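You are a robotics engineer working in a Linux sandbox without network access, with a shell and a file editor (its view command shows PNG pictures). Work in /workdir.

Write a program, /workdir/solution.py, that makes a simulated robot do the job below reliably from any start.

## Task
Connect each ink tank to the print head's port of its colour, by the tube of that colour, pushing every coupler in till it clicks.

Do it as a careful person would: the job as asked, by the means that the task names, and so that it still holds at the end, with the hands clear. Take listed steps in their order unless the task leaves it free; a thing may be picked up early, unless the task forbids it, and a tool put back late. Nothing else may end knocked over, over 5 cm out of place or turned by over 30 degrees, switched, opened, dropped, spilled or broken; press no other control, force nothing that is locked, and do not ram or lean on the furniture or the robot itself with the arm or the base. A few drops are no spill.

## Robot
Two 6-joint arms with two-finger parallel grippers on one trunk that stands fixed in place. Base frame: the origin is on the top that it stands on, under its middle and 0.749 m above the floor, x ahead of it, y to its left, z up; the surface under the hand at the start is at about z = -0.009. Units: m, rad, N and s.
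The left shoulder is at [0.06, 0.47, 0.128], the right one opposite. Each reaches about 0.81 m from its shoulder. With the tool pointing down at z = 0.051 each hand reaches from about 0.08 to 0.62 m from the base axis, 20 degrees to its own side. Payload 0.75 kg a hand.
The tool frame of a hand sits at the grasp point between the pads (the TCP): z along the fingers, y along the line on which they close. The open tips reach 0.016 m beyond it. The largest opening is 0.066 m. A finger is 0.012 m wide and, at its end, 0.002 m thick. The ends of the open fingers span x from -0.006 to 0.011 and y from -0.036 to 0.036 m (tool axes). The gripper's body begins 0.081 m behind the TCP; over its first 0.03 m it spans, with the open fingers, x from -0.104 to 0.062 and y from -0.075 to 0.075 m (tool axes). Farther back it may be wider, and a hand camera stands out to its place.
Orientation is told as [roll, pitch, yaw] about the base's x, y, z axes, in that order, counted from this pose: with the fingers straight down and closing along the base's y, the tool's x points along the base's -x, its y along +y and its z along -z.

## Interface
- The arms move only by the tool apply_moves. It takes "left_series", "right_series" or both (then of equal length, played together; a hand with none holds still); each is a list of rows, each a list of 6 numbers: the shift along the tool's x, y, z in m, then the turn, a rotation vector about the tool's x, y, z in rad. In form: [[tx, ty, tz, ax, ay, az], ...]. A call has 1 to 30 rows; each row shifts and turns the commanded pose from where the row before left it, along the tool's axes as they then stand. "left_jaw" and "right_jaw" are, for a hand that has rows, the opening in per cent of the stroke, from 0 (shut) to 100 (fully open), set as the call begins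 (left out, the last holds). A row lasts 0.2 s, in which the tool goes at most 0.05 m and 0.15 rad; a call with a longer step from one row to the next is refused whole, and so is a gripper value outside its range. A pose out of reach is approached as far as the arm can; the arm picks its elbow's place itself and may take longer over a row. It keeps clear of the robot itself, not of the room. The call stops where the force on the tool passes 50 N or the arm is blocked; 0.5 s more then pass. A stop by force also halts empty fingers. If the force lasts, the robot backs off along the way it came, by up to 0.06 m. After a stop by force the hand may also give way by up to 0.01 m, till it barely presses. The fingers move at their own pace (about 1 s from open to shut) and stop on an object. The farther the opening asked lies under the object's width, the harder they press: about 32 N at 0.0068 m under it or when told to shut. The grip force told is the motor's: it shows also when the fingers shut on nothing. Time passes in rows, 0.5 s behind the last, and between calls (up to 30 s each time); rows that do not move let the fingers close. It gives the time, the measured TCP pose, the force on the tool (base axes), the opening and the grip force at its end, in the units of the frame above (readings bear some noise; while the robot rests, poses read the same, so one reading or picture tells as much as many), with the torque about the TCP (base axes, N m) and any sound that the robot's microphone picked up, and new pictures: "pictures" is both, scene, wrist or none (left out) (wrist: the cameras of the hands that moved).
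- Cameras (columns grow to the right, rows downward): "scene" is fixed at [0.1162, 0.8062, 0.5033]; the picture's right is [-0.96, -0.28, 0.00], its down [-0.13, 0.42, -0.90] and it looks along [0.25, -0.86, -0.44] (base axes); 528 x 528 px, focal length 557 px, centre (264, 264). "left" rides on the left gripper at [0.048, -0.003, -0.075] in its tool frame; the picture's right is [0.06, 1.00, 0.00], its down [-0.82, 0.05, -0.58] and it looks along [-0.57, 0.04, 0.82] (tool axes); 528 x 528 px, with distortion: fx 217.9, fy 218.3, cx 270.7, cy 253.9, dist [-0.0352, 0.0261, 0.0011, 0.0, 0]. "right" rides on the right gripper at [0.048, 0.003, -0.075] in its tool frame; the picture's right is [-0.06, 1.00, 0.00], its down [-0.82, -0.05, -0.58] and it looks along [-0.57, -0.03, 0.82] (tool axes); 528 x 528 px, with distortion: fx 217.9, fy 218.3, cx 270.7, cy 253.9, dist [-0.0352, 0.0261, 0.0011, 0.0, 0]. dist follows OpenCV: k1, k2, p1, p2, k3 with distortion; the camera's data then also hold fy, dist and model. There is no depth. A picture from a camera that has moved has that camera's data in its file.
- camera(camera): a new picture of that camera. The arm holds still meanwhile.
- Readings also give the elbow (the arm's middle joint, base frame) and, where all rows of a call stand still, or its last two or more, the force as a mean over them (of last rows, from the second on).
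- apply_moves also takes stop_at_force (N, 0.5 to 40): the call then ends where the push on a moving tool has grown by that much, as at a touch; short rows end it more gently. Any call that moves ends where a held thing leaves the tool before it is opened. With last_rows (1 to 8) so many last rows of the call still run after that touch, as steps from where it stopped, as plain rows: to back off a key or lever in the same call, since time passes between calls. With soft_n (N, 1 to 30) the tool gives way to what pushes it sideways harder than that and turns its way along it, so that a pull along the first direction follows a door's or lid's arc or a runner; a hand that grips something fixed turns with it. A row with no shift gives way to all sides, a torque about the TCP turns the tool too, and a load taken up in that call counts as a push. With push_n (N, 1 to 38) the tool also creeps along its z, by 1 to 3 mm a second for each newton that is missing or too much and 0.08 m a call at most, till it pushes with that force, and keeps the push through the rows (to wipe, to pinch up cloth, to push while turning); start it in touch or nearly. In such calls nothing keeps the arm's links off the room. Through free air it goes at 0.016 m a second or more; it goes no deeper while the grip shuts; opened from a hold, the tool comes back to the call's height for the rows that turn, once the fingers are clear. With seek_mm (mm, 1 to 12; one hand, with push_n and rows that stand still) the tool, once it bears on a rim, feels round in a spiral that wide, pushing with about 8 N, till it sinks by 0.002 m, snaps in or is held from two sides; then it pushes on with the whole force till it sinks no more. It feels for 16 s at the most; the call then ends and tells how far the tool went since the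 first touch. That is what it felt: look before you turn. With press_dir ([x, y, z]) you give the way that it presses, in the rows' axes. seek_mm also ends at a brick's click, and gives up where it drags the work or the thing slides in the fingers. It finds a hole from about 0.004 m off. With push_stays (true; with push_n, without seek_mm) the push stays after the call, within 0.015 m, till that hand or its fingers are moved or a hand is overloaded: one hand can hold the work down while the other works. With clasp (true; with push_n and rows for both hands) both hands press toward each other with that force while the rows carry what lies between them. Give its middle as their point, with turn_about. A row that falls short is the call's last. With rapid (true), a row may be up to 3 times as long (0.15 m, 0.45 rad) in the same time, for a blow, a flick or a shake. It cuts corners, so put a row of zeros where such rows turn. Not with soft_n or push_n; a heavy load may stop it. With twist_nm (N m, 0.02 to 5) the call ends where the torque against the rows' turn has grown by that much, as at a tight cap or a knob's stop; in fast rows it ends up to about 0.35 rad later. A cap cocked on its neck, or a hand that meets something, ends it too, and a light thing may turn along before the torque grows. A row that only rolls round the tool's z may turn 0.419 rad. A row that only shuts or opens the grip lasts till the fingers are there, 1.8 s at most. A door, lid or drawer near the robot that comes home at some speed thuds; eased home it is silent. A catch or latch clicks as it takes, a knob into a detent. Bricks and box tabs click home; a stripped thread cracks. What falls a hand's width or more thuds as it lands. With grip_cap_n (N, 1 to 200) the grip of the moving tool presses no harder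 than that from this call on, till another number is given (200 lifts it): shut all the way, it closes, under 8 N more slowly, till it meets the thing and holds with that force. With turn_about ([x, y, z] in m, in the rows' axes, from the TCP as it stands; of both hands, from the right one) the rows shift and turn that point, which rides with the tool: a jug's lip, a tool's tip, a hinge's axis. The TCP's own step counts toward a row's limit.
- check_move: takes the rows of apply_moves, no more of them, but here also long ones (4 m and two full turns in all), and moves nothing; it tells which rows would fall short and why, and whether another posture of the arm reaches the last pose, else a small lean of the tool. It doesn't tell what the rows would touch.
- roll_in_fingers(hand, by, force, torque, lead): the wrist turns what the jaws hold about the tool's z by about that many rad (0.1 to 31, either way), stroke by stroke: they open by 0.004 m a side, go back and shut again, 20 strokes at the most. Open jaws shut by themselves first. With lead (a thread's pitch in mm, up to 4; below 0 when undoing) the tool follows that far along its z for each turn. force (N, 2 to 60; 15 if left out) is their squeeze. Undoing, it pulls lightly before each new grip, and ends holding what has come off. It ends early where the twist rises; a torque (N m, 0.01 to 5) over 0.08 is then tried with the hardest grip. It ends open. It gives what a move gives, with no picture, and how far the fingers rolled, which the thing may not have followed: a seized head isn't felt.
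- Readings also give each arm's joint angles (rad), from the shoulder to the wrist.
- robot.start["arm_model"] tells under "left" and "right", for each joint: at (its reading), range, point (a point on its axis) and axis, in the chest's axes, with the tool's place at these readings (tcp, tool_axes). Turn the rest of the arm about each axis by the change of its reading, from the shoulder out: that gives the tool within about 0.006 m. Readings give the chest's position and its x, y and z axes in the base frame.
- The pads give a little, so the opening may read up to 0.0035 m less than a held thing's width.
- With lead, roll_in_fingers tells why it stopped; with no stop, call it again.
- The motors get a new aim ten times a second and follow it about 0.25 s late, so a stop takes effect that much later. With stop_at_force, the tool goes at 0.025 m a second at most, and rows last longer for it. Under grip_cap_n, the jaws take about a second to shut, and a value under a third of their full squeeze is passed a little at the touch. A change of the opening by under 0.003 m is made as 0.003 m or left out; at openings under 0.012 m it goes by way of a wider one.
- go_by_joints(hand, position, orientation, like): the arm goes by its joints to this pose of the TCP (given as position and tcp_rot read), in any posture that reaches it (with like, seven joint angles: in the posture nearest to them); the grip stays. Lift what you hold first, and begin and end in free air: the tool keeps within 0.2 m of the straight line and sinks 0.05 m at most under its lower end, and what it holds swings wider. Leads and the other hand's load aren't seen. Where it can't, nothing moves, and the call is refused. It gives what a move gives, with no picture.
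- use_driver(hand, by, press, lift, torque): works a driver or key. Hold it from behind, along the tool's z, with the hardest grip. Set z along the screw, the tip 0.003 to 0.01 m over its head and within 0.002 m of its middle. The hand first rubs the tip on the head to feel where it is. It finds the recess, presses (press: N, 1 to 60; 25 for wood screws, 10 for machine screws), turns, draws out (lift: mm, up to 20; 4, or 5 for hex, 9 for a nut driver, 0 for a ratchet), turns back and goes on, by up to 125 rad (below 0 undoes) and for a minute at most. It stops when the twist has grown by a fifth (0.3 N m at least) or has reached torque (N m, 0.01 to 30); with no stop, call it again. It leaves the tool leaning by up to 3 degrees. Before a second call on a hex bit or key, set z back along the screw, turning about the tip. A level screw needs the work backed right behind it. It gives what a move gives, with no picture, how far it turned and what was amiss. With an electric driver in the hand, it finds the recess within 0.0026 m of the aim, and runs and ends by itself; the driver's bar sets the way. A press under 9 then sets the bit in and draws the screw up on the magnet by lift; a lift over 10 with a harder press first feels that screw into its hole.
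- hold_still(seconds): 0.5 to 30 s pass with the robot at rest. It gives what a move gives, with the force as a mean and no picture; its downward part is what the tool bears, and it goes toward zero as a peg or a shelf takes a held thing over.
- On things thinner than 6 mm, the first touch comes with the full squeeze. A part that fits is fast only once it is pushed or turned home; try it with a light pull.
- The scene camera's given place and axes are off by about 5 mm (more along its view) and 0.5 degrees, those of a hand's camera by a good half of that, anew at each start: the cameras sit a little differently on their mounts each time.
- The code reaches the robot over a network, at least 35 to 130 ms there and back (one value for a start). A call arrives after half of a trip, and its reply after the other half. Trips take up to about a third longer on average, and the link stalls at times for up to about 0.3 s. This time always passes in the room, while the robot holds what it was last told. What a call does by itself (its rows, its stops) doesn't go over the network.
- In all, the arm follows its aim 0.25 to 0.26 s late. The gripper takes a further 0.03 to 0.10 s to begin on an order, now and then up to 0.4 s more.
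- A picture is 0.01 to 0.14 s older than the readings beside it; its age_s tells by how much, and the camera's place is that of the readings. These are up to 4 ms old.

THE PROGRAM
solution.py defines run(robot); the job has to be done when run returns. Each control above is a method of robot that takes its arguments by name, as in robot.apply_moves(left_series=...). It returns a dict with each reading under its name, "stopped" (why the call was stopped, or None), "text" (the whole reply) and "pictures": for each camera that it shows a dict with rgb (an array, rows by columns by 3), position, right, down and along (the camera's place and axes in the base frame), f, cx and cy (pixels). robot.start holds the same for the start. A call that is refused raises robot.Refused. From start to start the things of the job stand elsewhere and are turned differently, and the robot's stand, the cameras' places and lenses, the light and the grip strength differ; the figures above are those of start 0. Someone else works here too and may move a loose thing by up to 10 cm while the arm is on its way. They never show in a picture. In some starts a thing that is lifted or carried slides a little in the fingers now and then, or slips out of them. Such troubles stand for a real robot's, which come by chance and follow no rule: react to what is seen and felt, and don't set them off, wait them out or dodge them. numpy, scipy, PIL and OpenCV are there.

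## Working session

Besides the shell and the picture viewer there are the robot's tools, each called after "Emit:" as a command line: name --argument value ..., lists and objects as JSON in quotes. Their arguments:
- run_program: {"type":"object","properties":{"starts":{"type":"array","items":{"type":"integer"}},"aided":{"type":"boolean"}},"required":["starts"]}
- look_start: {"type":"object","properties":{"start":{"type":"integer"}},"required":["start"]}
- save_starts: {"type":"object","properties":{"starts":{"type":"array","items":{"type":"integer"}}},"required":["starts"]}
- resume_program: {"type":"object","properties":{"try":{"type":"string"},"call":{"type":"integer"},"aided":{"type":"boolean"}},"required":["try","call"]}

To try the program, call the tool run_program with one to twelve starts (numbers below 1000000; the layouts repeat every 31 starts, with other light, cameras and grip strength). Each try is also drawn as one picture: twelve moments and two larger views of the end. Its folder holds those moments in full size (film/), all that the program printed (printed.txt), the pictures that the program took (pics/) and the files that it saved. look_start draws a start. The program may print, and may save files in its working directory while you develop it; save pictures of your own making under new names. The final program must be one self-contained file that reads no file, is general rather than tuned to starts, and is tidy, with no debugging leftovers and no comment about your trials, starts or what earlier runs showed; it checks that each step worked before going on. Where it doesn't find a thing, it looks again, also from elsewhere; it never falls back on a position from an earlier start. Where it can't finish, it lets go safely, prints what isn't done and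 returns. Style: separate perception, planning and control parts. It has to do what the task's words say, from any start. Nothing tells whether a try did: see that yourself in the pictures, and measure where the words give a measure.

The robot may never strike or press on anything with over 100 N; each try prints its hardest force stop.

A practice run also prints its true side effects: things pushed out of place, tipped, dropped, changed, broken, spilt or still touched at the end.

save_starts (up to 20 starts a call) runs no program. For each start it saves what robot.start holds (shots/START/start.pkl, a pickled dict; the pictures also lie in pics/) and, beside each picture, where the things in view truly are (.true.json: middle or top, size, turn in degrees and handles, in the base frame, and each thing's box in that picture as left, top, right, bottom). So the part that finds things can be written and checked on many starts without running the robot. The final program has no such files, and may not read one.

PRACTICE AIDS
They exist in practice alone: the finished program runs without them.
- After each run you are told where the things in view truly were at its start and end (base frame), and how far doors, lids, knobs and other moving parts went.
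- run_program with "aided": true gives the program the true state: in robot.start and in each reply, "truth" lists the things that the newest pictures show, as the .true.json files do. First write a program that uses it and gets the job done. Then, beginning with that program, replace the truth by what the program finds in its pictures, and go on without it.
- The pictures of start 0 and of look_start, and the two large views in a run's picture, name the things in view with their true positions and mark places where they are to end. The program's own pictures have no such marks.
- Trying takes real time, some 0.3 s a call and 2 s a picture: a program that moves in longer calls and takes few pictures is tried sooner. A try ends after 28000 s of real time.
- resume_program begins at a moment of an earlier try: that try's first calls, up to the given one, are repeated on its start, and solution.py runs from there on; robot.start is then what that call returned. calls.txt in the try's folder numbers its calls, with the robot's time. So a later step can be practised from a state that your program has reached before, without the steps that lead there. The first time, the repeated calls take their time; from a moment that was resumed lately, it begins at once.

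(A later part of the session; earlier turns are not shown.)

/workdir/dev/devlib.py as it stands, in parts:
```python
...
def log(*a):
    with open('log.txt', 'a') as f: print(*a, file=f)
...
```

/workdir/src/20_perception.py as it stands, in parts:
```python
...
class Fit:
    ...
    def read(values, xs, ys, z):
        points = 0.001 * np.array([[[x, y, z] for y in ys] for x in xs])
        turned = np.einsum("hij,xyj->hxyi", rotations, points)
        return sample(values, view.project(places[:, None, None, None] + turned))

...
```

```bash
cd /workdir && cat src/20_perception.py
```

```text
# ---------------------------------------------------------------- perception

def ramp(values, low, high):
    return np.clip((values - low) / (high - low), 0.0, 1.0)


def sample(image, pixels):
    """Interpolated image values at (column, row) places; zero outside."""
    flat = np.clip(pixels, -9, 9999).reshape(-1, 2).astype(np.float32)
    grid = np.vstack([flat, np.zeros((-len(flat) % 512, 2), np.float32)]).reshape(-1, 512, 2)
    values = cv2.remap(image, grid, None, cv2.INTER_LINEAR)
    return values.ravel()[:len(flat)].reshape(pixels.shape[:-1])


class View:
    """A hand camera's picture, with the posture that it was taken in."""

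    def __init__(self, model, picture, joints, gap):
        self.model, self.joints, self.gap = model, joints, gap
        self.rgb = cv2.GaussianBlur(picture["rgb"].astype(np.float32), (0, 0), 0.6)
        self.focal = np.array([picture["f"], picture.get("fy", picture["f"])])
        self.centre = np.array([picture["cx"], picture["cy"]])
        self.distortion = np.array(picture.get("dist", np.zeros(5)), float)
        self.maps = {}
        self.place()
        self.table = self._table_colour()

    def place(self):
        """Takes the poses from the arm's present calibration."""
        self.tool = self.model.true_tool(self.joints)
        self.camera = self.model.camera(self.joints)
        self.free = self._beside_fingers()

    def _distort(self, plane):
        k1, k2, p1, p2, k3 = self.distortion
        x, y = plane[..., 0], plane[..., 1]
        r2 = x * x + y * y
        gain = 1 + r2 * (k1 + r2 * (k2 + r2 * k3))
        return np.stack([x * gain + 2 * p1 * x * y + p2 * (r2 + 2 * x * x),
                         y * gain + 2 * p2 * x * y + p1 * (r2 + 2 * y * y)], axis=-1)

    def local(self, points):
        return (points - self.camera[:3, 3]) @ self.camera[:3, :3]

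    def project(self, points):
        local = self.local(points)
        plane = np.clip(local[..., :2] / np.maximum(local[..., 2:], 1e-4), -3, 3)
        return self._distort(plane) * self.focal + self.centre

    def rays(self, pixels):
        """Directions through pixels, of unit depth."""
        seen = (np.asarray(pixels, float) - self.centre) / self.focal
        plane = seen.copy()
        for _ in range(8):
            plane -= 0.8 * (self._distort(plane) - seen)
        return np.concatenate([plane, np.ones_like(plane[..., :1])], axis=-1) @ self.camera[:3, :3].T

    def on_level(self, pixels, height):
        """Where the pixels' rays meet a level plane, and at what depth."""
        rays = self.rays(pixels)
        depth = (height - self.camera[2, 3]) / np.minimum(rays[..., 2], -1e-3)
        return self.camera[:3, 3] + rays * depth[..., None], depth

    def shows(self, points):
        return sample(self.free, self.project(points)) > 0.99

    def _beside_fingers(self):
        free = np.zeros(self.rgb.shape[:2], np.uint8)
        free[3:460, 3:-3] = 1
        for sign in (-1, 1):
            finger = np.array([[0.0105, 0, 0.016], [-0.0005, 0, 0.015], [-0.009, 0, -0.057]])
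            edge = self.project(carry(self.tool, finger + [0, sign * (self.gap / 2 - 0.001), 0]))
            outward = 600 * np.sign(edge[2, 0] - edge[0, 0])
            rest = [edge[2] + [0, 300], edge[2] + [outward, 300], edge[0] + [outward, 25]]
            cv2.fillPoly(free, [np.vstack([edge, rest]).round().astype(np.int32)], 0)
        return free.astype(np.float32)

    def _table_colour(self):
        rows, columns = np.mgrid[10:190:6, 40:490:6]
        places, _ = self.on_level(np.stack([columns, rows], axis=-1), 0.0)
        bare = (np.abs(places[..., 0] - 0.25) < 0.2) & (np.abs(places[..., 1]) < 0.4)
        colours = self.rgb[rows, columns]
        return np.maximum(np.median(colours[bare] if bare.sum() > 100 else colours.reshape(-1, 3), axis=0), 10)

    def strength(self, ink):
        """A map that is linear in the picture and higher on the ink than around it."""
        if ("strength", ink) not in self.maps:
            red, green, blue = cv2.split(self.rgb / (self.table.max() if ink == "cyan" else self.table))
            if ink == "cyan":
                strength = np.minimum(green, blue) - red
            elif ink == "magenta":
                strength = np.minimum(red, blue) - green
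            elif ink == "yellow":
                strength = np.minimum(red, green) - blue
            else:
                strength = -(red + green) / 2
            self.maps["strength", ink] = strength
        return self.maps["strength", ink]

    def _darkness(self, ground):
        value = self.rgb.max(axis=2) / self.table.max()
        value /= np.maximum(cv2.blur(cv2.dilate(np.minimum(value, 1.0), np.ones((41, 41))), (21, 21)), 0.6)
        plain = 1 - cv2.dilate(self.foreign("black"), np.ones((3, 3)))
        dark = plain * ramp(value / ground, 0.72, 0.52) * ramp(np.ptp(self.rgb, axis=2) / self.table.max(), 0.25, 0.15)
        glare = np.minimum(cv2.morphologyEx(dark, cv2.MORPH_CLOSE, np.ones((21, 21))), ramp(value, 0.88, 0.74))
        return np.maximum(dark, plain * glare)

    def likeness(self, ink, strict=False):
        """A map from 0 to 1 of how much each pixel looks like the ink; if `strict`, no shadow passes for black."""
        key = "likeness", ink, strict and ink == "black"
        if key not in self.maps:
            if ink == "black":
                likeness = self._darkness(0.6 if strict else 1.0)
            else:
                scale = self.table.max() if ink == "cyan" else self.table
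                likeness = ramp(self.strength(ink) / ((self.rgb / scale).max(axis=2) + 0.1), 0.1, 0.25)
            self.maps[key] = likeness.astype(np.float32)
        return self.maps[key]

    def foreign(self, ink):
        """A map from 0 to 1 of how much each pixel looks like any other ink."""
        return np.max([self.likeness(other, strict=True) for other in INKS if other != ink], axis=0)

    def whiteness(self):
        """A map from 0 to 1 of small white patches, such as a coupler's collar."""
        if "whiteness" not in self.maps:
            red, green, blue = cv2.split(self.rgb / self.table)
            contrast = cv2.morphologyEx(blue, cv2.MORPH_TOPHAT, np.ones((25, 25))) / (blue + 0.01)
            self.maps["whiteness"] = ramp(contrast, 0.08, 0.2) * ramp(np.minimum(red, green), 0.5, 0.7)
        return self.maps["whiteness"]

    def clutter(self, points, own_ink):
        """How much each point seems covered by another ink; a little where it is unseen."""
        return np.where(self.shows(points), sample(self.foreign(own_ink), self.project(points)), 0.15)


def find_edges(strength, pixels, normals, reach):
    """Along each normal: how far off the map falls most steeply, and by how much."""
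    offsets = np.arange(-reach - 1.5, reach + 1.51, 0.5)
    profiles = sample(strength, pixels[:, None] + offsets[None, :, None] * normals[:, None])
    falls = profiles[:, :-4] - profiles[:, 4:]
    places = offsets[2:-2]
    best = 1 + np.argmax((falls * (1 - 0.3 * (places / reach) ** 2))[:, 1:-1], axis=1)
    before, peak, after = (falls[np.arange(len(falls)), best + k] for k in (-1, 0, 1))
    between = np.clip((after - before) / np.maximum(2 * (2 * peak - before - after), 1e-6), -1, 1)
    return places[best] + 0.5 * between, peak


@dataclass
class Fit:
    """A shape's pose in a picture; `support` is the share of its outline that was found."""
    frame: np.ndarray
    support: float
    seen: int
    error: float
    merit: float = 0.0


def fit_outline(view, strength, outline, guess, spread, reaches, least_fall, expected=None):
    """Moves a shape till its outline lies on the edges of a map.

    `outline(frame)` gives points on the shape's visible rim and their outward
    directions. The pose is drawn toward `expected`, within `spread` on each axis.
    """
    expected = guess if expected is None else expected
    state = step_between(expected, guess)
    stiffness = np.diag(1 / np.square(spread))
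    for reach in reaches:
        frame = nudged(expected, state)
        points, along, outward = outline(frame)
        if len(points) < 8:
            return Fit(frame, 0.0, len(points), np.inf)
        pixels = view.project(carry(frame, points))
        normals = unit(view.project(carry(frame, points + 1e-4 * along)) - pixels) @ [[0, 1], [-1, 0]]
        away = view.project(carry(frame, points + 1e-4 * outward)) - pixels
        normals *= np.sign(np.sum(normals * away, axis=1))[:, None]
        offsets, falls = find_edges(strength, pixels, normals, reach)
        trust = ramp(falls, least_fall, max(1.5 * least_fall, 0.5 * np.percentile(falls, 75)))
        edges = pixels + offsets[:, None] * normals

        def misses(trial):
            return np.sum((view.project(carry(nudged(expected, trial), points)) - edges) * normals, axis=1)

        slopes = np.array([(misses(state + 1e-6 * axis) + offsets) / 1e-6 for axis in np.eye(6)]).T
        for tolerance in (reach, reach / 2, reach / 3, reach / 4):
            miss = misses(state)
            weights = trust / (1 + (miss / tolerance) ** 2) / 0.5 ** 2
            normal = slopes.T @ (slopes * weights[:, None]) + stiffness
            state = state - np.linalg.solve(normal, slopes.T @ (weights * miss) + stiffness @ state)
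    miss = misses(state)
    found = (trust > 0.3) & (np.abs(miss) < 1.0)
    error = np.sqrt(np.mean(miss[found] ** 2)) if found.any() else np.inf
    DRAW.append((view, edges, found, miss))  # dev
    return Fit(nudged(expected, state), found.mean(), int(found.sum()), error)


def sight_passes(eye, points, centres, radius):
    """Whether the line of sight to each point comes within a radius of any centre."""
    sight = unit(points - eye)
    offsets = centres - eye
    distances2 = np.sum(offsets ** 2, axis=1) - (sight @ offsets.T) ** 2
    return (distances2 < np.square(radius)).any(axis=1)


def coupler_outline(view, frame, scale, held=False):
    """The rim of a coupler's body as the camera sees it, and the foot of its collar."""
    eye = carry(inverse(frame), view.camera[:3, 3]) / scale
    inner = BODY_HALF - BODY_ROUNDING
    rim = []
    for axis, signs in itertools.product(range(3), itertools.product((-1, 1), repeat=2)):
        across = [k for k in range(3) if k != axis]
        to_eye = eye[across] - inner[across] * signs
        cosine = min(BODY_ROUNDING / np.linalg.norm(to_eye), 1.0)
        for way in (-1, 1):
            normal = cosine * unit(to_eye) + way * np.sqrt(1 - cosine ** 2) * unit(to_eye)[::-1] * [1, -1]
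            if (normal * signs).min() >= 0:
                for place in np.linspace(-0.9, 0.9, 12 if axis == 0 else 8):
                    point, outward = np.zeros(3), np.zeros(3)
                    point[axis], point[across] = place * inner[axis], inner[across] * signs + BODY_ROUNDING * normal
                    outward[across] = normal
                    rim.append([point, np.eye(3)[axis], outward])
    rim = np.array(rim).reshape(-1, 3, 3)
    for way, length, radius in ((-1, 2 * COLLAR_LENGTH, COLLAR_RADIUS), (1, NOSE_LENGTH, NOSE_RADIUS)):
        centres = way * np.outer(BODY_HALF[0] + np.linspace(0.001, length, 8), [1, 0, 0])
        rim = rim[~sight_passes(eye, rim[:, 0], centres, radius + 0.0003)]
    if eye[0] < -BODY_HALF[0] - 0.5 * np.linalg.norm(eye[1:]):
        for angle in np.arctan2(eye[2], eye[1]) + np.linspace(-1.4, 1.4, 14):
            spoke = np.array([0, np.cos(angle), np.sin(angle)])
            foot = [COLLAR_RADIUS * spoke - [BODY_HALF[0], 0, 0], [0, -spoke[2], spoke[1]], -spoke]
            rim = np.concatenate([rim, [foot]])
    if not held and len(rim):
        rim = rim[view.shows(carry(frame, scale * rim[:, 0] + 0.002 * rim[:, 2]))]
    return scale * rim[:, 0], rim[:, 1], rim[:, 2]


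def fit_coupler(view, ink, guess, scale, spread, held=False, hidden=None, roll=0.0, expected=None):
    """Fits the outline of a coupler that is rolled in its frame, but for the parts on a map of `hidden` pixels."""
    rolled = turn([roll, 0, 0])

    def outline(frame):
        rim = [part @ rolled.T for part in coupler_outline(view, frame @ pose(rotation=rolled), scale, held)]
        if hidden is None or not len(rim[0]):
            return rim
        visible = sample(hidden, view.project(carry(frame, rim[0] + 0.002 * rim[2]))) < 0.7
        return [part[visible] for part in rim]

    reaches = (6, 4, 2, 2) if held else (5, 3, 2, 2)
    return fit_outline(view, view.strength(ink), outline, guess, spread, reaches, 0.04, expected)


def fit_lying_coupler(view, ink, guess, scale, doubt, hidden):
    """Fits a coupler that lies flat or, twisted by its tube, on an edge."""
    spread = [0.02, 0.02, doubt, 4 * DEG, 3 * DEG, 20 * DEG]
    flat = fit_coupler(view, ink, guess, scale, spread, hidden=hidden)
    if flat.support > 0.85:
        return flat
    edgewise = max((fit_coupler(view, ink, shifted(guess, 0.002 * UP), scale, spread, hidden=hidden, roll=roll * DEG)
                    for roll in (-22, 22, 45)), key=lambda fit: fit.support)
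    return edgewise if edgewise.support > max(flat.support + 0.1, 0.75) else flat


def coupler_scores(view, own, hidden, places, rotations):
    """How well maps of its own and of other inks fit a coupler at each place (rows) and rotation (columns)."""
    def read(values, xs, ys, z):
        points = 0.001 * np.array([[[x, y, z] for y in ys] for x in xs])
        turned = np.einsum("hij,xyj->hxyi", rotations, points)
        return sample(values, view.project(places[:, None, None, None] + turned))

    body, cover = (read(values, (-10, 0, 10), (-5, 5), 6).mean(axis=(2, 3)) for values in (own, hidden))
    flanks = read(own + 0.5 * (1 - view.free), (-7, 7), (-17, 17), 0).mean(axis=(2, 3))
    collar = read(view.whiteness() * (1 - own - hidden) - 0.5 * own, (-18,), (0,), 3).mean(axis=(2, 3))
    tube = np.ptp(read(own + 0.4 * hidden, (-28, -35), (-6, -3, 0, 3, 6), -1), axis=3).mean(axis=2)
    ahead = read(own, (34,), (-4, 0, 4), -1).max(axis=3).mean(axis=2)
    body += 0.8 * np.minimum(cover, body) * ramp(collar, 0.2, 0.6)
    return body - 0.6 * flanks + 0.35 * (collar - 1) + 0.4 * tube - 0.3 * ahead


def coupler_guesses(view, own, hidden, height, allowed):
    """The likeliest poses of a lying coupler."""
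    mask = own + hidden * cv2.dilate(own, np.ones((11, 11))) > 0.5
    mask = cv2.morphologyEx(mask.astype(np.uint8), cv2.MORPH_CLOSE, np.ones((3, 3)))
    thickness = cv2.distanceTransform(mask, cv2.DIST_L2, 5)
    rows, columns = np.nonzero(thickness >= 2)
    places, depth = view.on_level(np.stack([columns, rows], axis=-1), height)
    radius = thickness[rows, columns] * depth / view.focal[0]
    places = places[(radius > 0.005) & (radius < 0.016) & (depth > 0) & (depth < 0.45)]
    places = places[np.unique(np.round(places[:, :2] / 0.003), axis=0, return_index=True)[1]]
    places = places[allowed(places)][:4000]
    if not len(places):
        return
    rotations = np.array([turn(UP * heading * DEG) for heading in range(0, 360, 15)])
    scores = coupler_scores(view, own, hidden, places, rotations)
    for _ in range(5):
        index, turned = np.unravel_index(scores.argmax(), scores.shape)
        if scores.max() > 0.65:
            yield pose(places[index], rotations[turned])
        scores[np.linalg.norm(places - places[index], axis=1) < 0.025] = 0


def find_couplers(view, ink, height, scale, doubt, allowed):
    """Fits of the couplers of one ink that lie at about a height, give or take a doubt."""
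    fits = []
    for strict in (False, True) if ink == "black" else (False,):
        own = view.likeness(ink, strict) * view.free
        hidden = cv2.morphologyEx(view.foreign(ink) * (view.free - own), cv2.MORPH_OPEN, np.ones((3, 3)))
        for guess in coupler_guesses(view, own, hidden, height, allowed):
            fit = fit_lying_coupler(view, ink, guess, scale, doubt, hidden)
            along = carry(fit.frame, np.outer([-0.002, 0, 0.002], [1, 0, 0]))
            score = coupler_scores(view, own, hidden, along, fit.frame[None, :3, :3]).max()
            fit.merit = fit.support * score * np.sqrt(min(fit.seen / 45, 1.0))
            level = abs(fit.frame[2, 3] - height - 0.003) < 0.011 + 3 * doubt
            if level and score > 0.8 and fit.support > 0.6 and fit.merit > 0.5:
                fits.append(fit)
    return [fit for fit in fits if not any(
        other.merit > fit.merit and np.linalg.norm((other.frame - fit.frame)[:3, 3]) < 0.045 for other in fits)]


def resting_pose(view, fit, height):
    """A fitted coupler laid level: on the table, unless it clearly lies on something."""
    place = fit.frame[:3, 3]
    doubt = 0.15 * np.linalg.norm(view.local(place)) ** 2
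    level = place[2] - doubt if place[2] - doubt > height + 0.004 else height
    return level_pose(view.on_level(view.project(place), level)[0], heading_of(fit.frame))


def find_tube(views, ink, height, allowed):
    """Straight, free pieces of a tube that lie on the table in every view that shows them."""
    steps = np.mgrid[0.03:0.5:0.002, -0.55:0.55:0.002].reshape(2, -1)
    places = np.column_stack([*steps, np.full(steps.shape[1], height)])

    def inked(points, inks):
        flat = points.reshape(-1, 3)
        shown = np.array([view.shows(flat) & allowed(view, flat) & (view.local(flat)[:, 2] < 0.3) for view in views])
        values = [np.max([sample(view.likeness(name), view.project(flat)) for name in inks], axis=0) for view in views]
        return (np.sum(shown * values, axis=0) / np.maximum(shown.sum(axis=0), 1)).reshape(points.shape[:-1])

    places = places[inked(places, [ink]) > 0.8]
    if not len(places):
        return []
    headings = np.arange(12) * 15 * DEG
    patch = 0.001 * np.array([[[x, y, 0] for x in (-12, -6, 0, 6, 12)] for y in (0, -14, -9, 9, 14)])
    points = places[:, None, None, None] + np.array([patch @ turn(UP * heading).T for heading in headings])
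    scores = inked(points[:, :, 0], [ink]).mean(axis=2) - inked(points[:, :, 1:], INKS).max(axis=(2, 3))
    return [level_pose(place, headings[row.argmax()]) for place, row in zip(places, scores) if row.max() > 0.7]


def cocked_by(gap, scale):
    """How far a coupler is rolled between the jaws, going by how wide they stand."""
    flat = 2 * scale * (BODY_HALF[1] - BODY_ROUNDING)
    widening = (gap + PAD_GIVE - 2 * scale * BODY_ROUNDING) / flat
    return np.arcsin(np.clip(widening ** 2 - 1, 0, 1)) / 2


def measure_held(view, ink, held, scale):
    """A held coupler's pose in the tool's axes, but for its roll; None if it is not where it should be."""
    spread = [0.0015, 0.001, 0.003, 1 * DEG, 6 * DEG, 1 * DEG]
    slides = ((0, 0, 0), (0, -0.004, 0), (-0.004, 0, 0), (0, 0, 0.2), (0, 0, -0.2))
    cocked = cocked_by(view.gap, scale)
    rolls = (cocked, -cocked) if cocked > 4 * DEG else (0.0,)
    expected = view.tool @ held
    fits = [fit_coupler(view, ink, nudged(expected, np.array([ahead, 0, drop, 0, pitch, 0])), scale, spread,
                        held=True, roll=roll, expected=expected)
            for roll, (ahead, drop, pitch) in itertools.product(rolls, slides)]
    best = max(fits, key=lambda fit: fit.support - 0.2 * fit.error)
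    log("    held", sd(step_between(view.tool @ held, best.frame)), "%.2f %.2f" % (best.support, best.error), dg(cocked))  # dev
    return inverse(view.tool) @ best.frame if best.support > (0.4 if ink == "black" else 0.55) else None


def is_covered(view, ink, held, scale):
    """Whether another tube is caught between the fingers above a held coupler."""
    steps = np.linspace(-0.85, 0.85, 9)
    pixels = view.project(carry(view.tool @ held, scale * BODY_HALF * [[x, y, 1] for x in steps for y in steps]))
    foreign = sample(view.foreign(ink), pixels) > 0.5
    if np.mean(foreign & (sample(view.likeness(ink), pixels) < 0.5)) > 0.14: log("    covered")  # dev
    return np.mean(foreign & (sample(view.likeness(ink), pixels) < 0.5)) > 0.14


def is_beside(view, ink, coupler):
    """Whether a tube of the ink shows where the fingers come down on a lying coupler."""
    points = carry(coupler, 0.001 * np.array([[x, y, 12] for x in (-12, -4, 4) for y in range(-16, 17, 2)]))
    return np.any(view.shows(points) & (sample(view.likeness(ink, strict=True), view.project(points)) > 0.6))


def seating_gap(view, ink, port, scale, held=False):
    """How far a coupler of the ink stands out from its seat in a port; infinite if none is there."""
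    home = port @ pose([-scale * BODY_HALF[0] - 0.0015, 0, 0])
    spread = [0.004, 0.002, 0.0001, 10 * DEG, 2 * DEG, 2 * DEG]
    fits = [fit_coupler(view, ink, home @ pose([-gap, 0, 0], turn([roll * DEG, 0, 0])), scale, spread, held=held)
            for gap, roll in itertools.product((0.0, 0.005, 0.01), (0, -25, 25))]
    best = max(fits, key=lambda fit: fit.support)
    log("    seat", ink, sd(step_between(home, best.frame)), "%.2f %.2f" % (best.support, best.error), best.seen)  # dev
    back = carry(best.frame, scale * BODY_HALF * [[-0.8, -0.6, 1], [-0.8, 0.6, 1], [-1, -0.8, 0], [-1, 0.8, 0]])
    inked = sample(view.likeness(ink), view.project(back)).mean() > 0.4
    return -step_between(home, best.frame)[0] if inked and best.support > 0.4 else np.inf


def disc_strength(view, ink):
    """A map that is high on a port's disc and low on the white panel around it."""
    channel = {"cyan": 0, "magenta": 1, "yellow": 2, "black": 1}[ink]
    return -np.ascontiguousarray(view.rgb[..., channel]) / view.table.max()


def fit_disc(view, ink, guess, scale, spread, reaches=(4, 2, 2), held=None, expected=None):
    """Fits a port's disc, leaving out what the fingers and a held coupler hide."""
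    angles = np.arange(72) * 5 * DEG
    spokes = np.stack([0 * angles, np.cos(angles), np.sin(angles)], axis=-1)

    def outline(frame):
        rim = carry(frame, (scale * DISC_RADIUS + 0.002) * spokes)
        visible = view.shows(rim)
        if held is not None:
            centres = carry(view.tool @ held, np.outer([-0.008, 0, 0.008, 0.02, 0.026], [1, 0, 0]))
            visible &= ~sight_passes(view.camera[:3, 3], rim, centres, np.array([14, 14, 14, 5, 5]) * 0.001)
        return scale * DISC_RADIUS * spokes[visible], np.cross([1, 0, 0], spokes[visible]), spokes[visible]

    return fit_outline(view, disc_strength(view, ink), outline, guess, spread, reaches, 0.05, expected)


def ink_of(colour, white):
    """Which ink a colour is, judged against the white beside it."""
    hue, saturation, value = cv2.cvtColor(np.float32([[colour / white]]), cv2.COLOR_RGB2HSV)[0, 0]
    if saturation * value < 0.25:
        return "black" if value < 0.65 else None
    centres = {"cyan": 190, "magenta": 330, "yellow": 48}
    ink = min(centres, key=lambda name: abs(wrapped((hue - centres[name]) * DEG)))
    return ink if abs(wrapped((hue - centres[ink]) * DEG)) < 42 * DEG else None


def find_discs(view):
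    """Round patches of ink on white, as (ink, place), taking each to be of a port's size."""
    darkest, brightest = view.rgb.min(axis=2), view.rgb.max(axis=2)
    angles = np.arange(24) * 15 * DEG
    found = []
    for threshold in np.geomspace(25, 200, 14):
        contours, _ = cv2.findContours((darkest < threshold).astype(np.uint8), cv2.RETR_LIST, cv2.CHAIN_APPROX_NONE)
        for contour in contours:
            if not 25 < len(contour) < 400:
                continue
            centre, axes, slant = cv2.fitEllipse(contour)
            if not min(axes) > max(7, 0.35 * max(axes)):
                continue
            shape = turn(UP * slant * DEG)[:2, :2] * (np.array(axes) / 2)
            radii = np.linalg.norm((contour[:, 0] - centre) @ np.linalg.inv(shape).T, axis=1)
            if np.std(radii) * min(axes) / 2 > 0.35 + 0.01 * min(axes):
                continue
            ring = np.stack([np.cos(angles), np.sin(angles)], axis=-1) @ shape.T
            if sample(view.free, centre + 1.2 * ring).min() < 0.5:
                continue
            inside, outside = (np.array([np.median(sample(layer, centre + size * ring))
                                         for layer in cv2.split(view.rgb)]) for size in (0.6, 1.25))
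            ink = ink_of(inside, np.maximum(outside, 1))
            hole = sample(brightest, centre + 0.1 * ring).min() / max(inside.max(), 1)
            if ink and outside.min() > 0.55 * outside.max() and (hole < 0.75 or ink == "black"):
                rays = unit(view.rays(centre + ring))
                width = np.linalg.norm(rays[:12] - rays[12:], axis=1).max()
                found.append((ink, np.array(centre), unit(rays.mean(axis=0)) * 2 * DISC_RADIUS / width))
    discs = []
    while found:
        ink, centre, _ = found[0]
        same = [np.linalg.norm(other[1] - centre) < 3 and other[0] == ink for other in found]
        offsets = [other[2] for other, alike in zip(found, same) if alike]
        found = [other for other, alike in zip(found, same) if not alike]
        guess = pose(view.camera[:3, 3] + np.median(offsets, axis=0))
        if -0.06 < guess[2, 3] < 0.12 and guess[0, 3] < 0.8:
            fit = fit_disc(view, ink, guess, 1.0, [0.05, 0.05, 0.05, 1e-4, 5 * DEG, 12 * DEG])
            if fit.support > 0.8 and fit.seen > 50:
                discs.append((ink, fit.frame[:3, 3]))
    return discs


def find_rows(discs):
    """Level, evenly spaced rows of four discs, one of each ink, as dicts from ink to place."""
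    rows = []
    for places in itertools.product(*([place for name, place in discs if name == ink] for ink in INKS)):
        steps = np.diff(sorted(places, key=lambda place: place[1]), axis=0)
        ahead, aside, rise = steps.mean(axis=0)
        even = np.abs(steps - steps.mean(axis=0)).max() < 0.015
        if even and 0.028 < aside < 0.07 and abs(ahead) < 0.8 * aside and abs(rise) < 0.25 * aside:
            rows.append(dict(zip(INKS, places)))
    return rows
```

```bash
cd /workdir && cat > dev/h.py <<'EOF'
import sys,glob,re,numpy as np
rows=[]
for d in sorted(sum((glob.glob('/workdir/runs/%s_*'%a) for a in sys.argv[1:]),[])):
    if not glob.glob(d+'/log.txt'):continue
    cl={'l':0,'r':0}
    for i,b in enumerate(open(d+'/log.txt').read().split('\n== ')[1:],1):
        c=re.findall(r'press .*\] (\d+)',b);ok=bool(c) and int(c[-1])>cl[b[2]]
        if c:cl[b[2]]=int(c[-1])
        m=re.search(r'held \[.*?\] \[(.*?)\] (\S+) \S+ (\S+)\n\s+depth \[(.*?)\]',b)
        if not m:continue
        g=re.findall(r'grip (\S+) (\S+)',b)[-1];gap=re.findall(r'gap (\S+) (\S+)',b)[-1]
        rows.append((float(m[4].split()[2]),d.split('/')[-1],i,g,gap,m[1].split()[1],m[2],m[3],b.count('    touch'),'ok' if ok else 'slip' if 'left the' in b else 'down' if 'set down' in b else 'unl'))
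print(len(rows),np.percentile([r[0] for r in rows],[5,25,50,75,90,95]))
for r in sorted(rows,reverse=True):
    if r[0]>11.5 or r[-1]=='slip':print(*r)
EOF
python3 dev/h.py 016 017 018 019 020 021 023
```

```text
288 [ 8.935 10.2   11.65  13.425 16.06  18.25 ]
22.4 020_start30 1 ('0.0', '-33.0') ('3.0', '33.1') -1.8 0.84 5.3 0 down
22.4 019_start30 7 ('-12.0', '-33.0') ('4.0', '27.8') 2.6 0.98 4.1 0 down
22.4 019_start14 11 ('14.0', '33.0') ('3.2', '23.5') -3.1 0.78 0.0 0 down
22.1 023_start92 1 ('-24.0', '-33.0') ('3.9', '28.2') -8.3 1.00 0.5 0 down
21.7 019_start30 14 ('20.0', '-33.0') ('4.0', '33.3') -3.9 0.70 4.1 0 down
21.6 019_start17 16 ('20.0', '0.0') ('-0.6', '30.3') -1.6 0.98 0.0 1 unl
21.0 021_start61 13 ('20.0', '-33.0') ('3.4', '33.1') -4.7 1.00 0.0 0 down
20.4 019_start17 6 ('26.0', '0.0') ('-0.3', '29.5') 0.3 1.00 0.0 0 down
20.2 019_start17 15 ('20.0', '-18.0') ('1.9', '30.4') -1. 0.78 3.2 0 down
19.9 021_start79 5 ('20.0', '18.0') ('1.0', '32.8') -1.6 0.63 7.7 0 down
19.5 021_start61 1 ('-12.0', '-33.0') ('3.7', '31.7') -8.6 1.00 0.0 0 down
19.2 020_start17 6 ('26.0', '18.0') ('0.7', '30.3') 1.3 0.83 6.0 4 unl
18.7 019_start25 3 ('20.0', '10.0') ('0.2', '32.9') -1.3 1.00 0.7 0 down
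18.6 020_start17 4 ('20.0', '26.0') ('2.4', '29.6') 0.2 0.90 6.0 0 down
18.6 019_start23 1 ('20.0', '33.0') ('4.0', '21.1') -4.8 0.86 26.0 0 down
17.6 020_start45 12 ('20.0', '33.0') ('-0.4', '21.1') -2.4 0.98 0.0 0 down
17.6 020_start23 1 ('20.0', '33.0') ('3.8', '21.2') -2.3 0.90 23.4 0 down
17.5 020_start17 11 ('26.0', '0.0') ('-0.7', '29.9') -0.2 0.98 0.0 0 down
17.4 019_start28 11 ('20.0', '18.0') ('3.2', '20.8') -3.7 0.74 23.3 0 down
17.1 020_start28 10 ('20.0', '18.0') ('3.2', '20.8') -3.6 0.81 23.3 0 down
17.0 021_start79 2 ('20.0', '-18.0') ('2.1', '33.5') -1.2 0.98 2.9 0 down
16.8 019_start24 8 ('20.0', '-18.0') ('1.7', '33.2') 1.3 0.95 12.3 0 down
16.7 023_start110 10 ('26.0', '26.0') ('-0.5', '32.5') -0.3 0.66 0.0 0 down
16.7 023_start110 7 ('20.0', '26.0') ('4.9', '29.6') -2.5 0.91 45.0 0 down
16.5 020_start30 10 ('20.0', '10.0') ('0.4', '33.2') -0.4 0.88 0.0 1 ok
16.5 019_start25 8 ('20.0', '-26.0') ('3.2', '32.9') -4.3 0.84 0.0 0 down
16.4 021_start79 1 ('20.0', '18.0') ('1.9', '33.1') -0.1 0.91 3.4 1 ok
16.4 019_start7 4 ('14.0', '-18.0') ('2.1', '20.9') -0.6 1.00 6.3 0 down
16.2 021_start79 8 ('20.0', '33.0') ('3.9', '27.7') 1.2 0.63 5.8 1 unl
16.0 020_start30 6 ('14.0', '-10.0') ('0.4', '32.9') -0.5 0.93 0.0 1 ok
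15.9 020_start17 5 ('26.0', '0.0') ('-0.7', '29.8') -0.2 0.98 0.0 0 down
15.9 019_start24 7 ('20.0', '-18.0') ('1.4', '32.5') -3.2 1.00 6.4 0 down
15.9 019_start17 13 ('20.0', '0.0') ('-0.6', '29.9') -1.4 0.97 0.0 0 down
15.7 020_start30 7 ('26.0', '0.0') ('-0.6', '33.4') -1.9 0.60 0.0 1 ok
15.6 023_start41 10 ('20.0', '-18.0') ('2.2', '30.3') -1.2 0.85 13.6 1 unl
15.6 023_start110 5 ('26.0', '-18.0') ('-0.5', '33.3') -0.7 0.93 0.0 1 ok
15.5 023_start76 1 ('8.0', '-26.0') ('3.5', '23.6') -0.9 0.98 15.4 0 down
15.5 021_start79 10 ('20.0', '-10.0') ('0.8', '32.7') -0.9 1.00 1.7 1 ok
15.5 021_start59 10 ('20.0', '18.0') ('0.0', '33.2') -1.4 0.90 1.6 1 ok
15.4 020_start24 8 ('32.0', '-10.0') ('1.4', '33.2') -1.5 0.91 3.5 1 ok
15.3 020_start30 4 ('20.0', '0.0') ('-0.3', '33.2') -2. 1.00 0.0 1 ok
15.3 020_start17 18 ('26.0', '0.0') ('-0.7', '30.3') 0. 0.98 0.0 1 unl
15.2 023_start110 1 ('26.0', '26.0') ('-0.5', '33.3') -1.3 0.97 0.0 0 down
15.2 021_start61 15 ('20.0', '0.0') ('-0.7', '33.1') -2.7 1.00 0.0 1 ok
15.2 019_start28 6 ('20.0', '0.0') ('-0.0', '20.8') 0.5 0.69 1.3 0 down
15.0 021_start48 1 ('26.0', '18.0') ('2.1', '29.7') -0.2 1.00 0.0 1 ok
15.0 020_start17 13 ('20.0', '0.0') ('-0.7', '30.3') 0.1 0.64 0.0 1 ok
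14.9 021_start59 5 ('20.0', '0.0') ('-0.2', '32.8') 0.2 0.72 0.6 1 ok
14.9 020_start28 6 ('20.0', '0.0') ('-0.0', '21.2') 0.5 0.69 1.3 1 ok
14.8 023_start92 10 ('20.0', '-33.0') ('-0.2', '32.0') -1.3 0.91 0.5 1 ok
14.8 023_start76 10 ('20.0', '33.0') ('3.5', '19.9') 4.6 0.61 4.2 1 slip
14.8 023_start42 5 ('20.0', '26.0') ('2.3', '31.1') -0.4 0.71 1.2 1 ok
14.8 019_start17 8 ('20.0', '0.0') ('-0.6', '30.0') 0.1 0.62 0.0 0 down
14.7 021_start33 1 ('20.0', '18.0') ('1.9', '33.2') -2. 1.00 0.0 1 ok
14.6 019_start23 9 ('20.0', '-10.0') ('1.5', '21.2') -1.5 0.86 10.8 0 down
14.6 019_start17 12 ('20.0', '0.0') ('-0.6', '30.2') -1.8 0.93 0.0 0 down
14.6 019_start17 7 ('26.0', '0.0') ('-0.3', '29.9') 0.3 1.00 0.0 2 ok
14.6 019_start14 1 ('14.0', '26.0') ('-0.5', '22.5') -1.8 1.00 0.0 0 down
14.5 021_start48 5 ('20.0', '10.0') ('3.8', '29.3') -2.5 0.81 33.2 0 down
14.4 020_start17 14 ('20.0', '0.0') ('-0.7', '30.3') -0.7 0.64 0.0 1 ok
14.4 020_start17 12 ('26.0', '0.0') ('-0.7', '29.5') -0.2 0.98 0.0 0 down
14.2 020_start30 8 ('20.0', '-18.0') ('2.0', '32.9') -0.4 0.67 0.0 1 ok
14.1 021_start61 12 ('26.0', '0.0') ('-0.7', '32.9') -0.9 0.59 0.0 1 ok
14.0 021_start59 3 ('-24.0', '0.0') ('-0.4', '32.9') 6. 1.00 0.0 0 down
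14.0 020_start23 8 ('20.0', '-10.0') ('1.7', '21.0') -0.3 0.78 10.0 1 ok
14.0 019_start25 7 ('20.0', '10.0') ('-0.5', '33.0') -0.8 0.69 0.0 1 ok
13.9 023_start51 2 ('20.0', '-18.0') ('-0.1', '25.1') -0.9 0.98 1.0 1 ok
13.9 020_start23 5 ('20.0', '10.0') ('1.5', '21.0') -0.4 0.72 10.6 1 ok
13.6 021_start48 7 ('20.0', '0.0') ('-0.6', '30.0') -0.7 0.67 0.0 1 ok
13.6 021_start31 2 ('26.0', '0.0') ('-0.3', '24.8') -0.3 0.95 0.1 3 ok
13.6 020_start45 8 ('20.0', '0.0') ('-0.4', '22.3') -0.7 0.69 0.0 1 unl
13.5 019_start30 3 ('20.0', '0.0') ('-0.6', '32.7') -1.4 0.97 0.0 1 ok
13.4 020_start17 9 ('26.0', '0.0') ('3.1', '29.9') -1.3 0.90 24.8 0 down
13.3 023_start76 8 ('20.0', '0.0') ('0.2', '23.8') -0.5 0.63 3.0 2 ok
13.3 023_start76 5 ('20.0', '10.0') ('4.6', '23.4') -3.7 0.76 45.0 1 unl
13.3 023_start42 8 ('20.0', '10.0') ('-0.3', '31.1') -2.2 0.90 0.1 1 ok
13.3 019_start28 5 ('20.0', '-10.0') ('1.7', '21.1') 1.7 1.00 11.4 1 ok
13.2 023_start35 3 ('20.0', '0.0') ('-0.4', '32.9') -0.6 0.66 0.0 1 ok
13.2 020_start45 13 ('20.0', '0.0') ('-0.4', '22.1') -1. 1.00 0.0 1 ok
13.2 019_start7 9 ('20.0', '-10.0') ('0.2', '21.0') -4.5 0.86 2.9 1 ok
13.2 019_start30 5 ('20.0', '-18.0') ('1.7', '33.3') -1.7 0.98 0.2 1 ok
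13.1 023_start110 12 ('20.0', '-10.0') ('-0.5', '32.2') -0.9 0.88 0.0 1 ok
13.1 020_start45 5 ('20.0', '0.0') ('-0.4', '21.8') 0.4 1.00 0.0 1 unl
13.1 019_start30 13 ('20.0', '0.0') ('-0.6', '32.9') -0. 0.67 0.0 1 ok
13.1 019_start23 6 ('20.0', '10.0') ('1.5', '21.3') -0.9 0.73 10.2 1 ok
13.0 023_start76 7 ('20.0', '0.0') ('-0.4', '24.2') -0.4 0.64 0.0 1 ok
13.0 020_start30 2 ('20.0', '0.0') ('-0.6', '33.4') 0.7 0.88 0.0 1 unl
13.0 019_start17 9 ('20.0', '0.0') ('-0.6', '29.7') 0.1 0.60 0.0 1 ok
12.9 021_start55 9 ('20.0', '0.0') ('-0.2', '33.4') -0.3 0.69 0.4 1 ok
12.9 020_start17 17 ('20.0', '0.0') ('-0.2', '30.0') -2.6 0.88 0.0 1 ok
12.9 019_start14 6 ('20.0', '0.0') ('-0.5', '23.1') -0.2 0.66 0.0 2 ok
12.8 020_start17 16 ('20.0', '0.0') ('-0.7', '30.0') -1.4 0.93 0.0 1 ok
12.7 023_start110 6 ('32.0', '0.0') ('-0.5', '33.4') -1. 1.00 0.0 3 ok
12.6 021_start61 2 ('20.0', '0.0') ('-0.7', '33.1') -0.2 0.91 0.0 1 ok
12.6 021_start31 8 ('20.0', '0.0') ('-0.3', '24.4') -2.4 0.88 0.1 2 ok
12.6 020_start24 12 ('20.0', '0.0') ('-0.4', '33.1') -2.5 0.90 0.0 1 ok
12.6 019_start17 2 ('20.0', '-18.0') ('-0.3', '30.0') -2.1 1.00 0.0 1 ok
12.5 021_start32 2 ('32.0', '0.0') ('-0.3', '26.5') -0.3 0.93 0.0 1 ok
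12.5 020_start45 10 ('20.0', '0.0') ('-0.4', '22.0') -1.1 0.66 0.0 1 ok
12.5 020_start28 5 ('20.0', '-18.0') ('0.6', '20.7') 1.1 1.00 4.7 1 ok
12.5 019_start14 7 ('20.0', '0.0') ('-0.5', '22.9') -0.2 0.66 0.0 1 unl
12.4 021_start48 10 ('20.0', '0.0') ('0.1', '30.1') -2. 0.93 0.0 1 ok
12.4 019_start7 8 ('20.0', '0.0') ('-0.3', '20.8') -2.7 0.98 0.2 2 ok
12.3 023_start76 4 ('20.0', '0.0') ('-0.1', '23.7') 0.1 1.00 1.3 1 ok
12.3 023_start76 3 ('20.0', '0.0') ('-0.4', '24.1') -0.1 0.97 0.0 1 ok
12.3 023_start35 1 ('32.0', '0.0') ('-0.4', '33.0') -1.5 1.00 0.0 2 ok
12.3 021_start79 4 ('32.0', '0.0') ('-0.2', '32.6') 0.5 1.00 0.1 2 ok
12.3 021_start31 4 ('20.0', '0.0') ('-0.1', '24.5') 0.6 0.95 1.2 1 ok
12.3 020_start30 9 ('20.0', '-26.0') ('3.7', '32.7') 9.2 0.83 0.0 2 ok
12.3 019_start24 12 ('20.0', '0.0') ('-0.4', '32.7') -1.1 0.67 0.0 1 ok
12.2 021_start48 8 ('20.0', '0.0') ('-0.3', '29.9') -0.4 0.64 0.0 1 ok
12.1 023_start92 5 ('14.0', '-18.0') ('-0.5', '33.2') -1.6 0.88 0.0 3 ok
12.1 023_start35 4 ('20.0', '10.0') ('-0.4', '33.1') -0.8 0.62 0.0 1 ok
12.1 023_start34 8 ('20.0', '18.0') ('2.2', '33.3') 0.5 0.97 0.9 1 ok
12.1 023_start110 13 ('20.0', '0.0') ('-0.5', '33.3') -2.5 0.90 0.0 1 ok
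12.1 021_start48 2 ('20.0', '-18.0') ('-0.3', '30.5') -2.7 0.95 0.0 1 unl
12.1 019_start7 7 ('20.0', '0.0') ('-0.3', '20.9') 0.9 0.69 0.2 1 ok
12.1 019_start17 3 ('26.0', '0.0') ('-0.6', '29.9') 0.7 0.98 0.0 0 down
12.1 019_start14 12 ('20.0', '0.0') ('-0.5', '23.6') 0.9 0.90 0.0 1 unl
12.0 023_start110 11 ('20.0', '0.0') ('-0.5', '33.0') -0.4 0.67 0.0 1 ok
12.0 021_start61 11 ('20.0', '-18.0') ('-0.7', '33.4') 0.5 0.71 0.0 1 ok
12.0 021_start59 8 ('20.0', '0.0') ('-0.4', '33.2') -1.1 0.67 0.0 1 ok
12.0 019_start30 2 ('20.0', '0.0') ('-0.6', '33.2') -3.3 0.90 0.0 1 ok
12.0 019_start24 13 ('20.0', '0.0') ('-0.4', '33.1') -2.6 0.88 0.0 2 ok
11.9 023_start76 2 ('20.0', '0.0') ('-0.4', '24.2') -1.2 1.00 0.0 1 ok
11.9 023_start41 9 ('26.0', '10.0') ('1.1', '30.0') -1.5 0.78 8.2 1 ok
11.9 021_start31 6 ('20.0', '0.0') ('-0.3', '24.6') -0.7 0.66 0.1 1 ok
11.9 019_start24 9 ('20.0', '0.0') ('-0.4', '32.6') -1.2 0.98 0.0 1 ok
11.9 019_start17 1 ('20.0', '10.0') ('-0.3', '30.1') 1.1 0.88 0.0 1 ok
11.8 023_start42 2 ('20.0', '10.0') ('-0.4', '31.0') -0.2 0.97 0.0 1 ok
11.8 023_start42 1 ('20.0', '-26.0') ('-0.1', '30.4') -2.7 1.00 1.2 1 ok
11.8 021_start48 9 ('14.0', '0.0') ('-0.6', '30.4') -1.5 0.91 0.0 1 ok
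11.8 021_start32 3 ('20.0', '0.0') ('-0.3', '26.3') -1. 0.86 0.0 1 ok
11.8 020_start45 7 ('20.0', '0.0') ('-0.4', '22.4') -1. 0.97 0.0 1 ok
11.8 019_start17 14 ('20.0', '0.0') ('0.1', '30.1') -2.5 0.97 0.9 1 ok
11.8 019_start14 2 ('20.0', '0.0') ('-0.5', '23.0') -0.5 0.98 0.0 1 ok
11.7 023_start34 2 ('32.0', '0.0') ('-0.5', '33.0') -1.1 0.98 0.0 1 ok
11.7 021_start55 6 ('32.0', '-10.0') ('-0.2', '33.1') -1. 0.98 0.4 1 ok
11.7 020_start24 11 ('20.0', '0.0') ('-0.4', '33.8') 0.7 0.68 0.0 1 ok
11.7 020_start24 9 ('20.0', '0.0') ('-0.4', '32.8') -0.9 1.00 0.0 1 ok
11.7 019_start25 10 ('20.0', '0.0') ('-0.5', '32.8') -1.1 0.83 0.0 1 ok
11.7 019_start17 10 ('20.0', '0.0') ('1.2', '28.9') 0.7 0.50 8.7 1 unl
11.7 019_start17 4 ('26.0', '0.0') ('2.7', '30.0') -0.7 0.90 20.0 0 down
11.7 019_start14 4 ('26.0', '0.0') ('-0.5', '23.4') 0.3 0.97 0.0 2 ok
11.6 023_start41 1 ('20.0', '0.0') ('-0.3', '29.8') -0.2 0.64 0.1 1 ok
11.6 021_start32 6 ('20.0', '0.0') ('-0.3', '25.8') -0.4 0.66 0.0 1 ok
11.6 019_start30 16 ('20.0', '0.0') ('-0.6', '32.9') -0.1 0.97 0.0 1 ok
11.6 019_start25 4 ('20.0', '0.0') ('-0.5', '32.6') -1.1 0.98 0.0 1 ok
```

```bash
cd /workdir && rm -rf src_bak3 && cp -r src src_bak3 && grep -nv "# dev$" src/*.py | awk -F: '{s=$0; sub(/^[^:]*:[^:]*:/,"",s); if (length(s)>120) print $1":"$2": "length(s)" "s}' | cut -c5-
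```

```text
30_calibration.py:73: 121                 self.sightings.append((view.model, view.joints, view.local(place), 4 * index + station.order.index(ink)))
40_planning.py:34: 123         points += [np.linspace([tip, sign * (gap / 2 + 0.002), FINGER_REACH], knee, 12), knee - np.outer([0.01, 0.02], UP)]
40_planning.py:281: 122         return [spots[index] for index in np.argsort(costs + 0.1 * covered.max(axis=1) + 0.5 * covered.mean(axis=1))[:40]]
40_planning.py:307: 128                 fits = all(self.can_plug(tool, held @ pose(rotation=turn([0, -pitch, 0])), port, scale) for pitch in {0.0, sag})
50_control.py:55: 123         counts = 1 + np.maximum(np.linalg.norm(rows[:, :3], axis=1) // 0.048, np.linalg.norm(rows[:, 3:], axis=1) // 0.145)
60_job.py:129: 125                 goal = self.planner(side).panel_vantage(self.station(side).frame, sign * angle * DEG, distance, sign * aside)
60_job.py:227: 122         reach = max(np.linalg.norm(frame[:3, 3] - anchor), 0.38) if mate(end) in self.plugged | self.unlatched else np.inf
60_job.py:264: 124             if np.linalg.norm(moved[:3]) < 0.02 and abs(moved[5]) < 0.4 and planner.can_take(grip, self.loose[end], -0.001):
60_job.py:343: 124         """Pushes home a coupler that sits loose in its port, with the fingers round its collar, where they cannot slide."""
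60_job.py:395: 142         if firm and port is not None and grip.can_plug and self.planner(side).can_plug(arm.tool, held, port, scale) and self.plug(end, taken):
60_job.py:416: 128                 chosen.append(level_pose([*piece[:2, 3], self.survey.rest_height - 0.001], heading_of(piece) + np.pi * averted))
```

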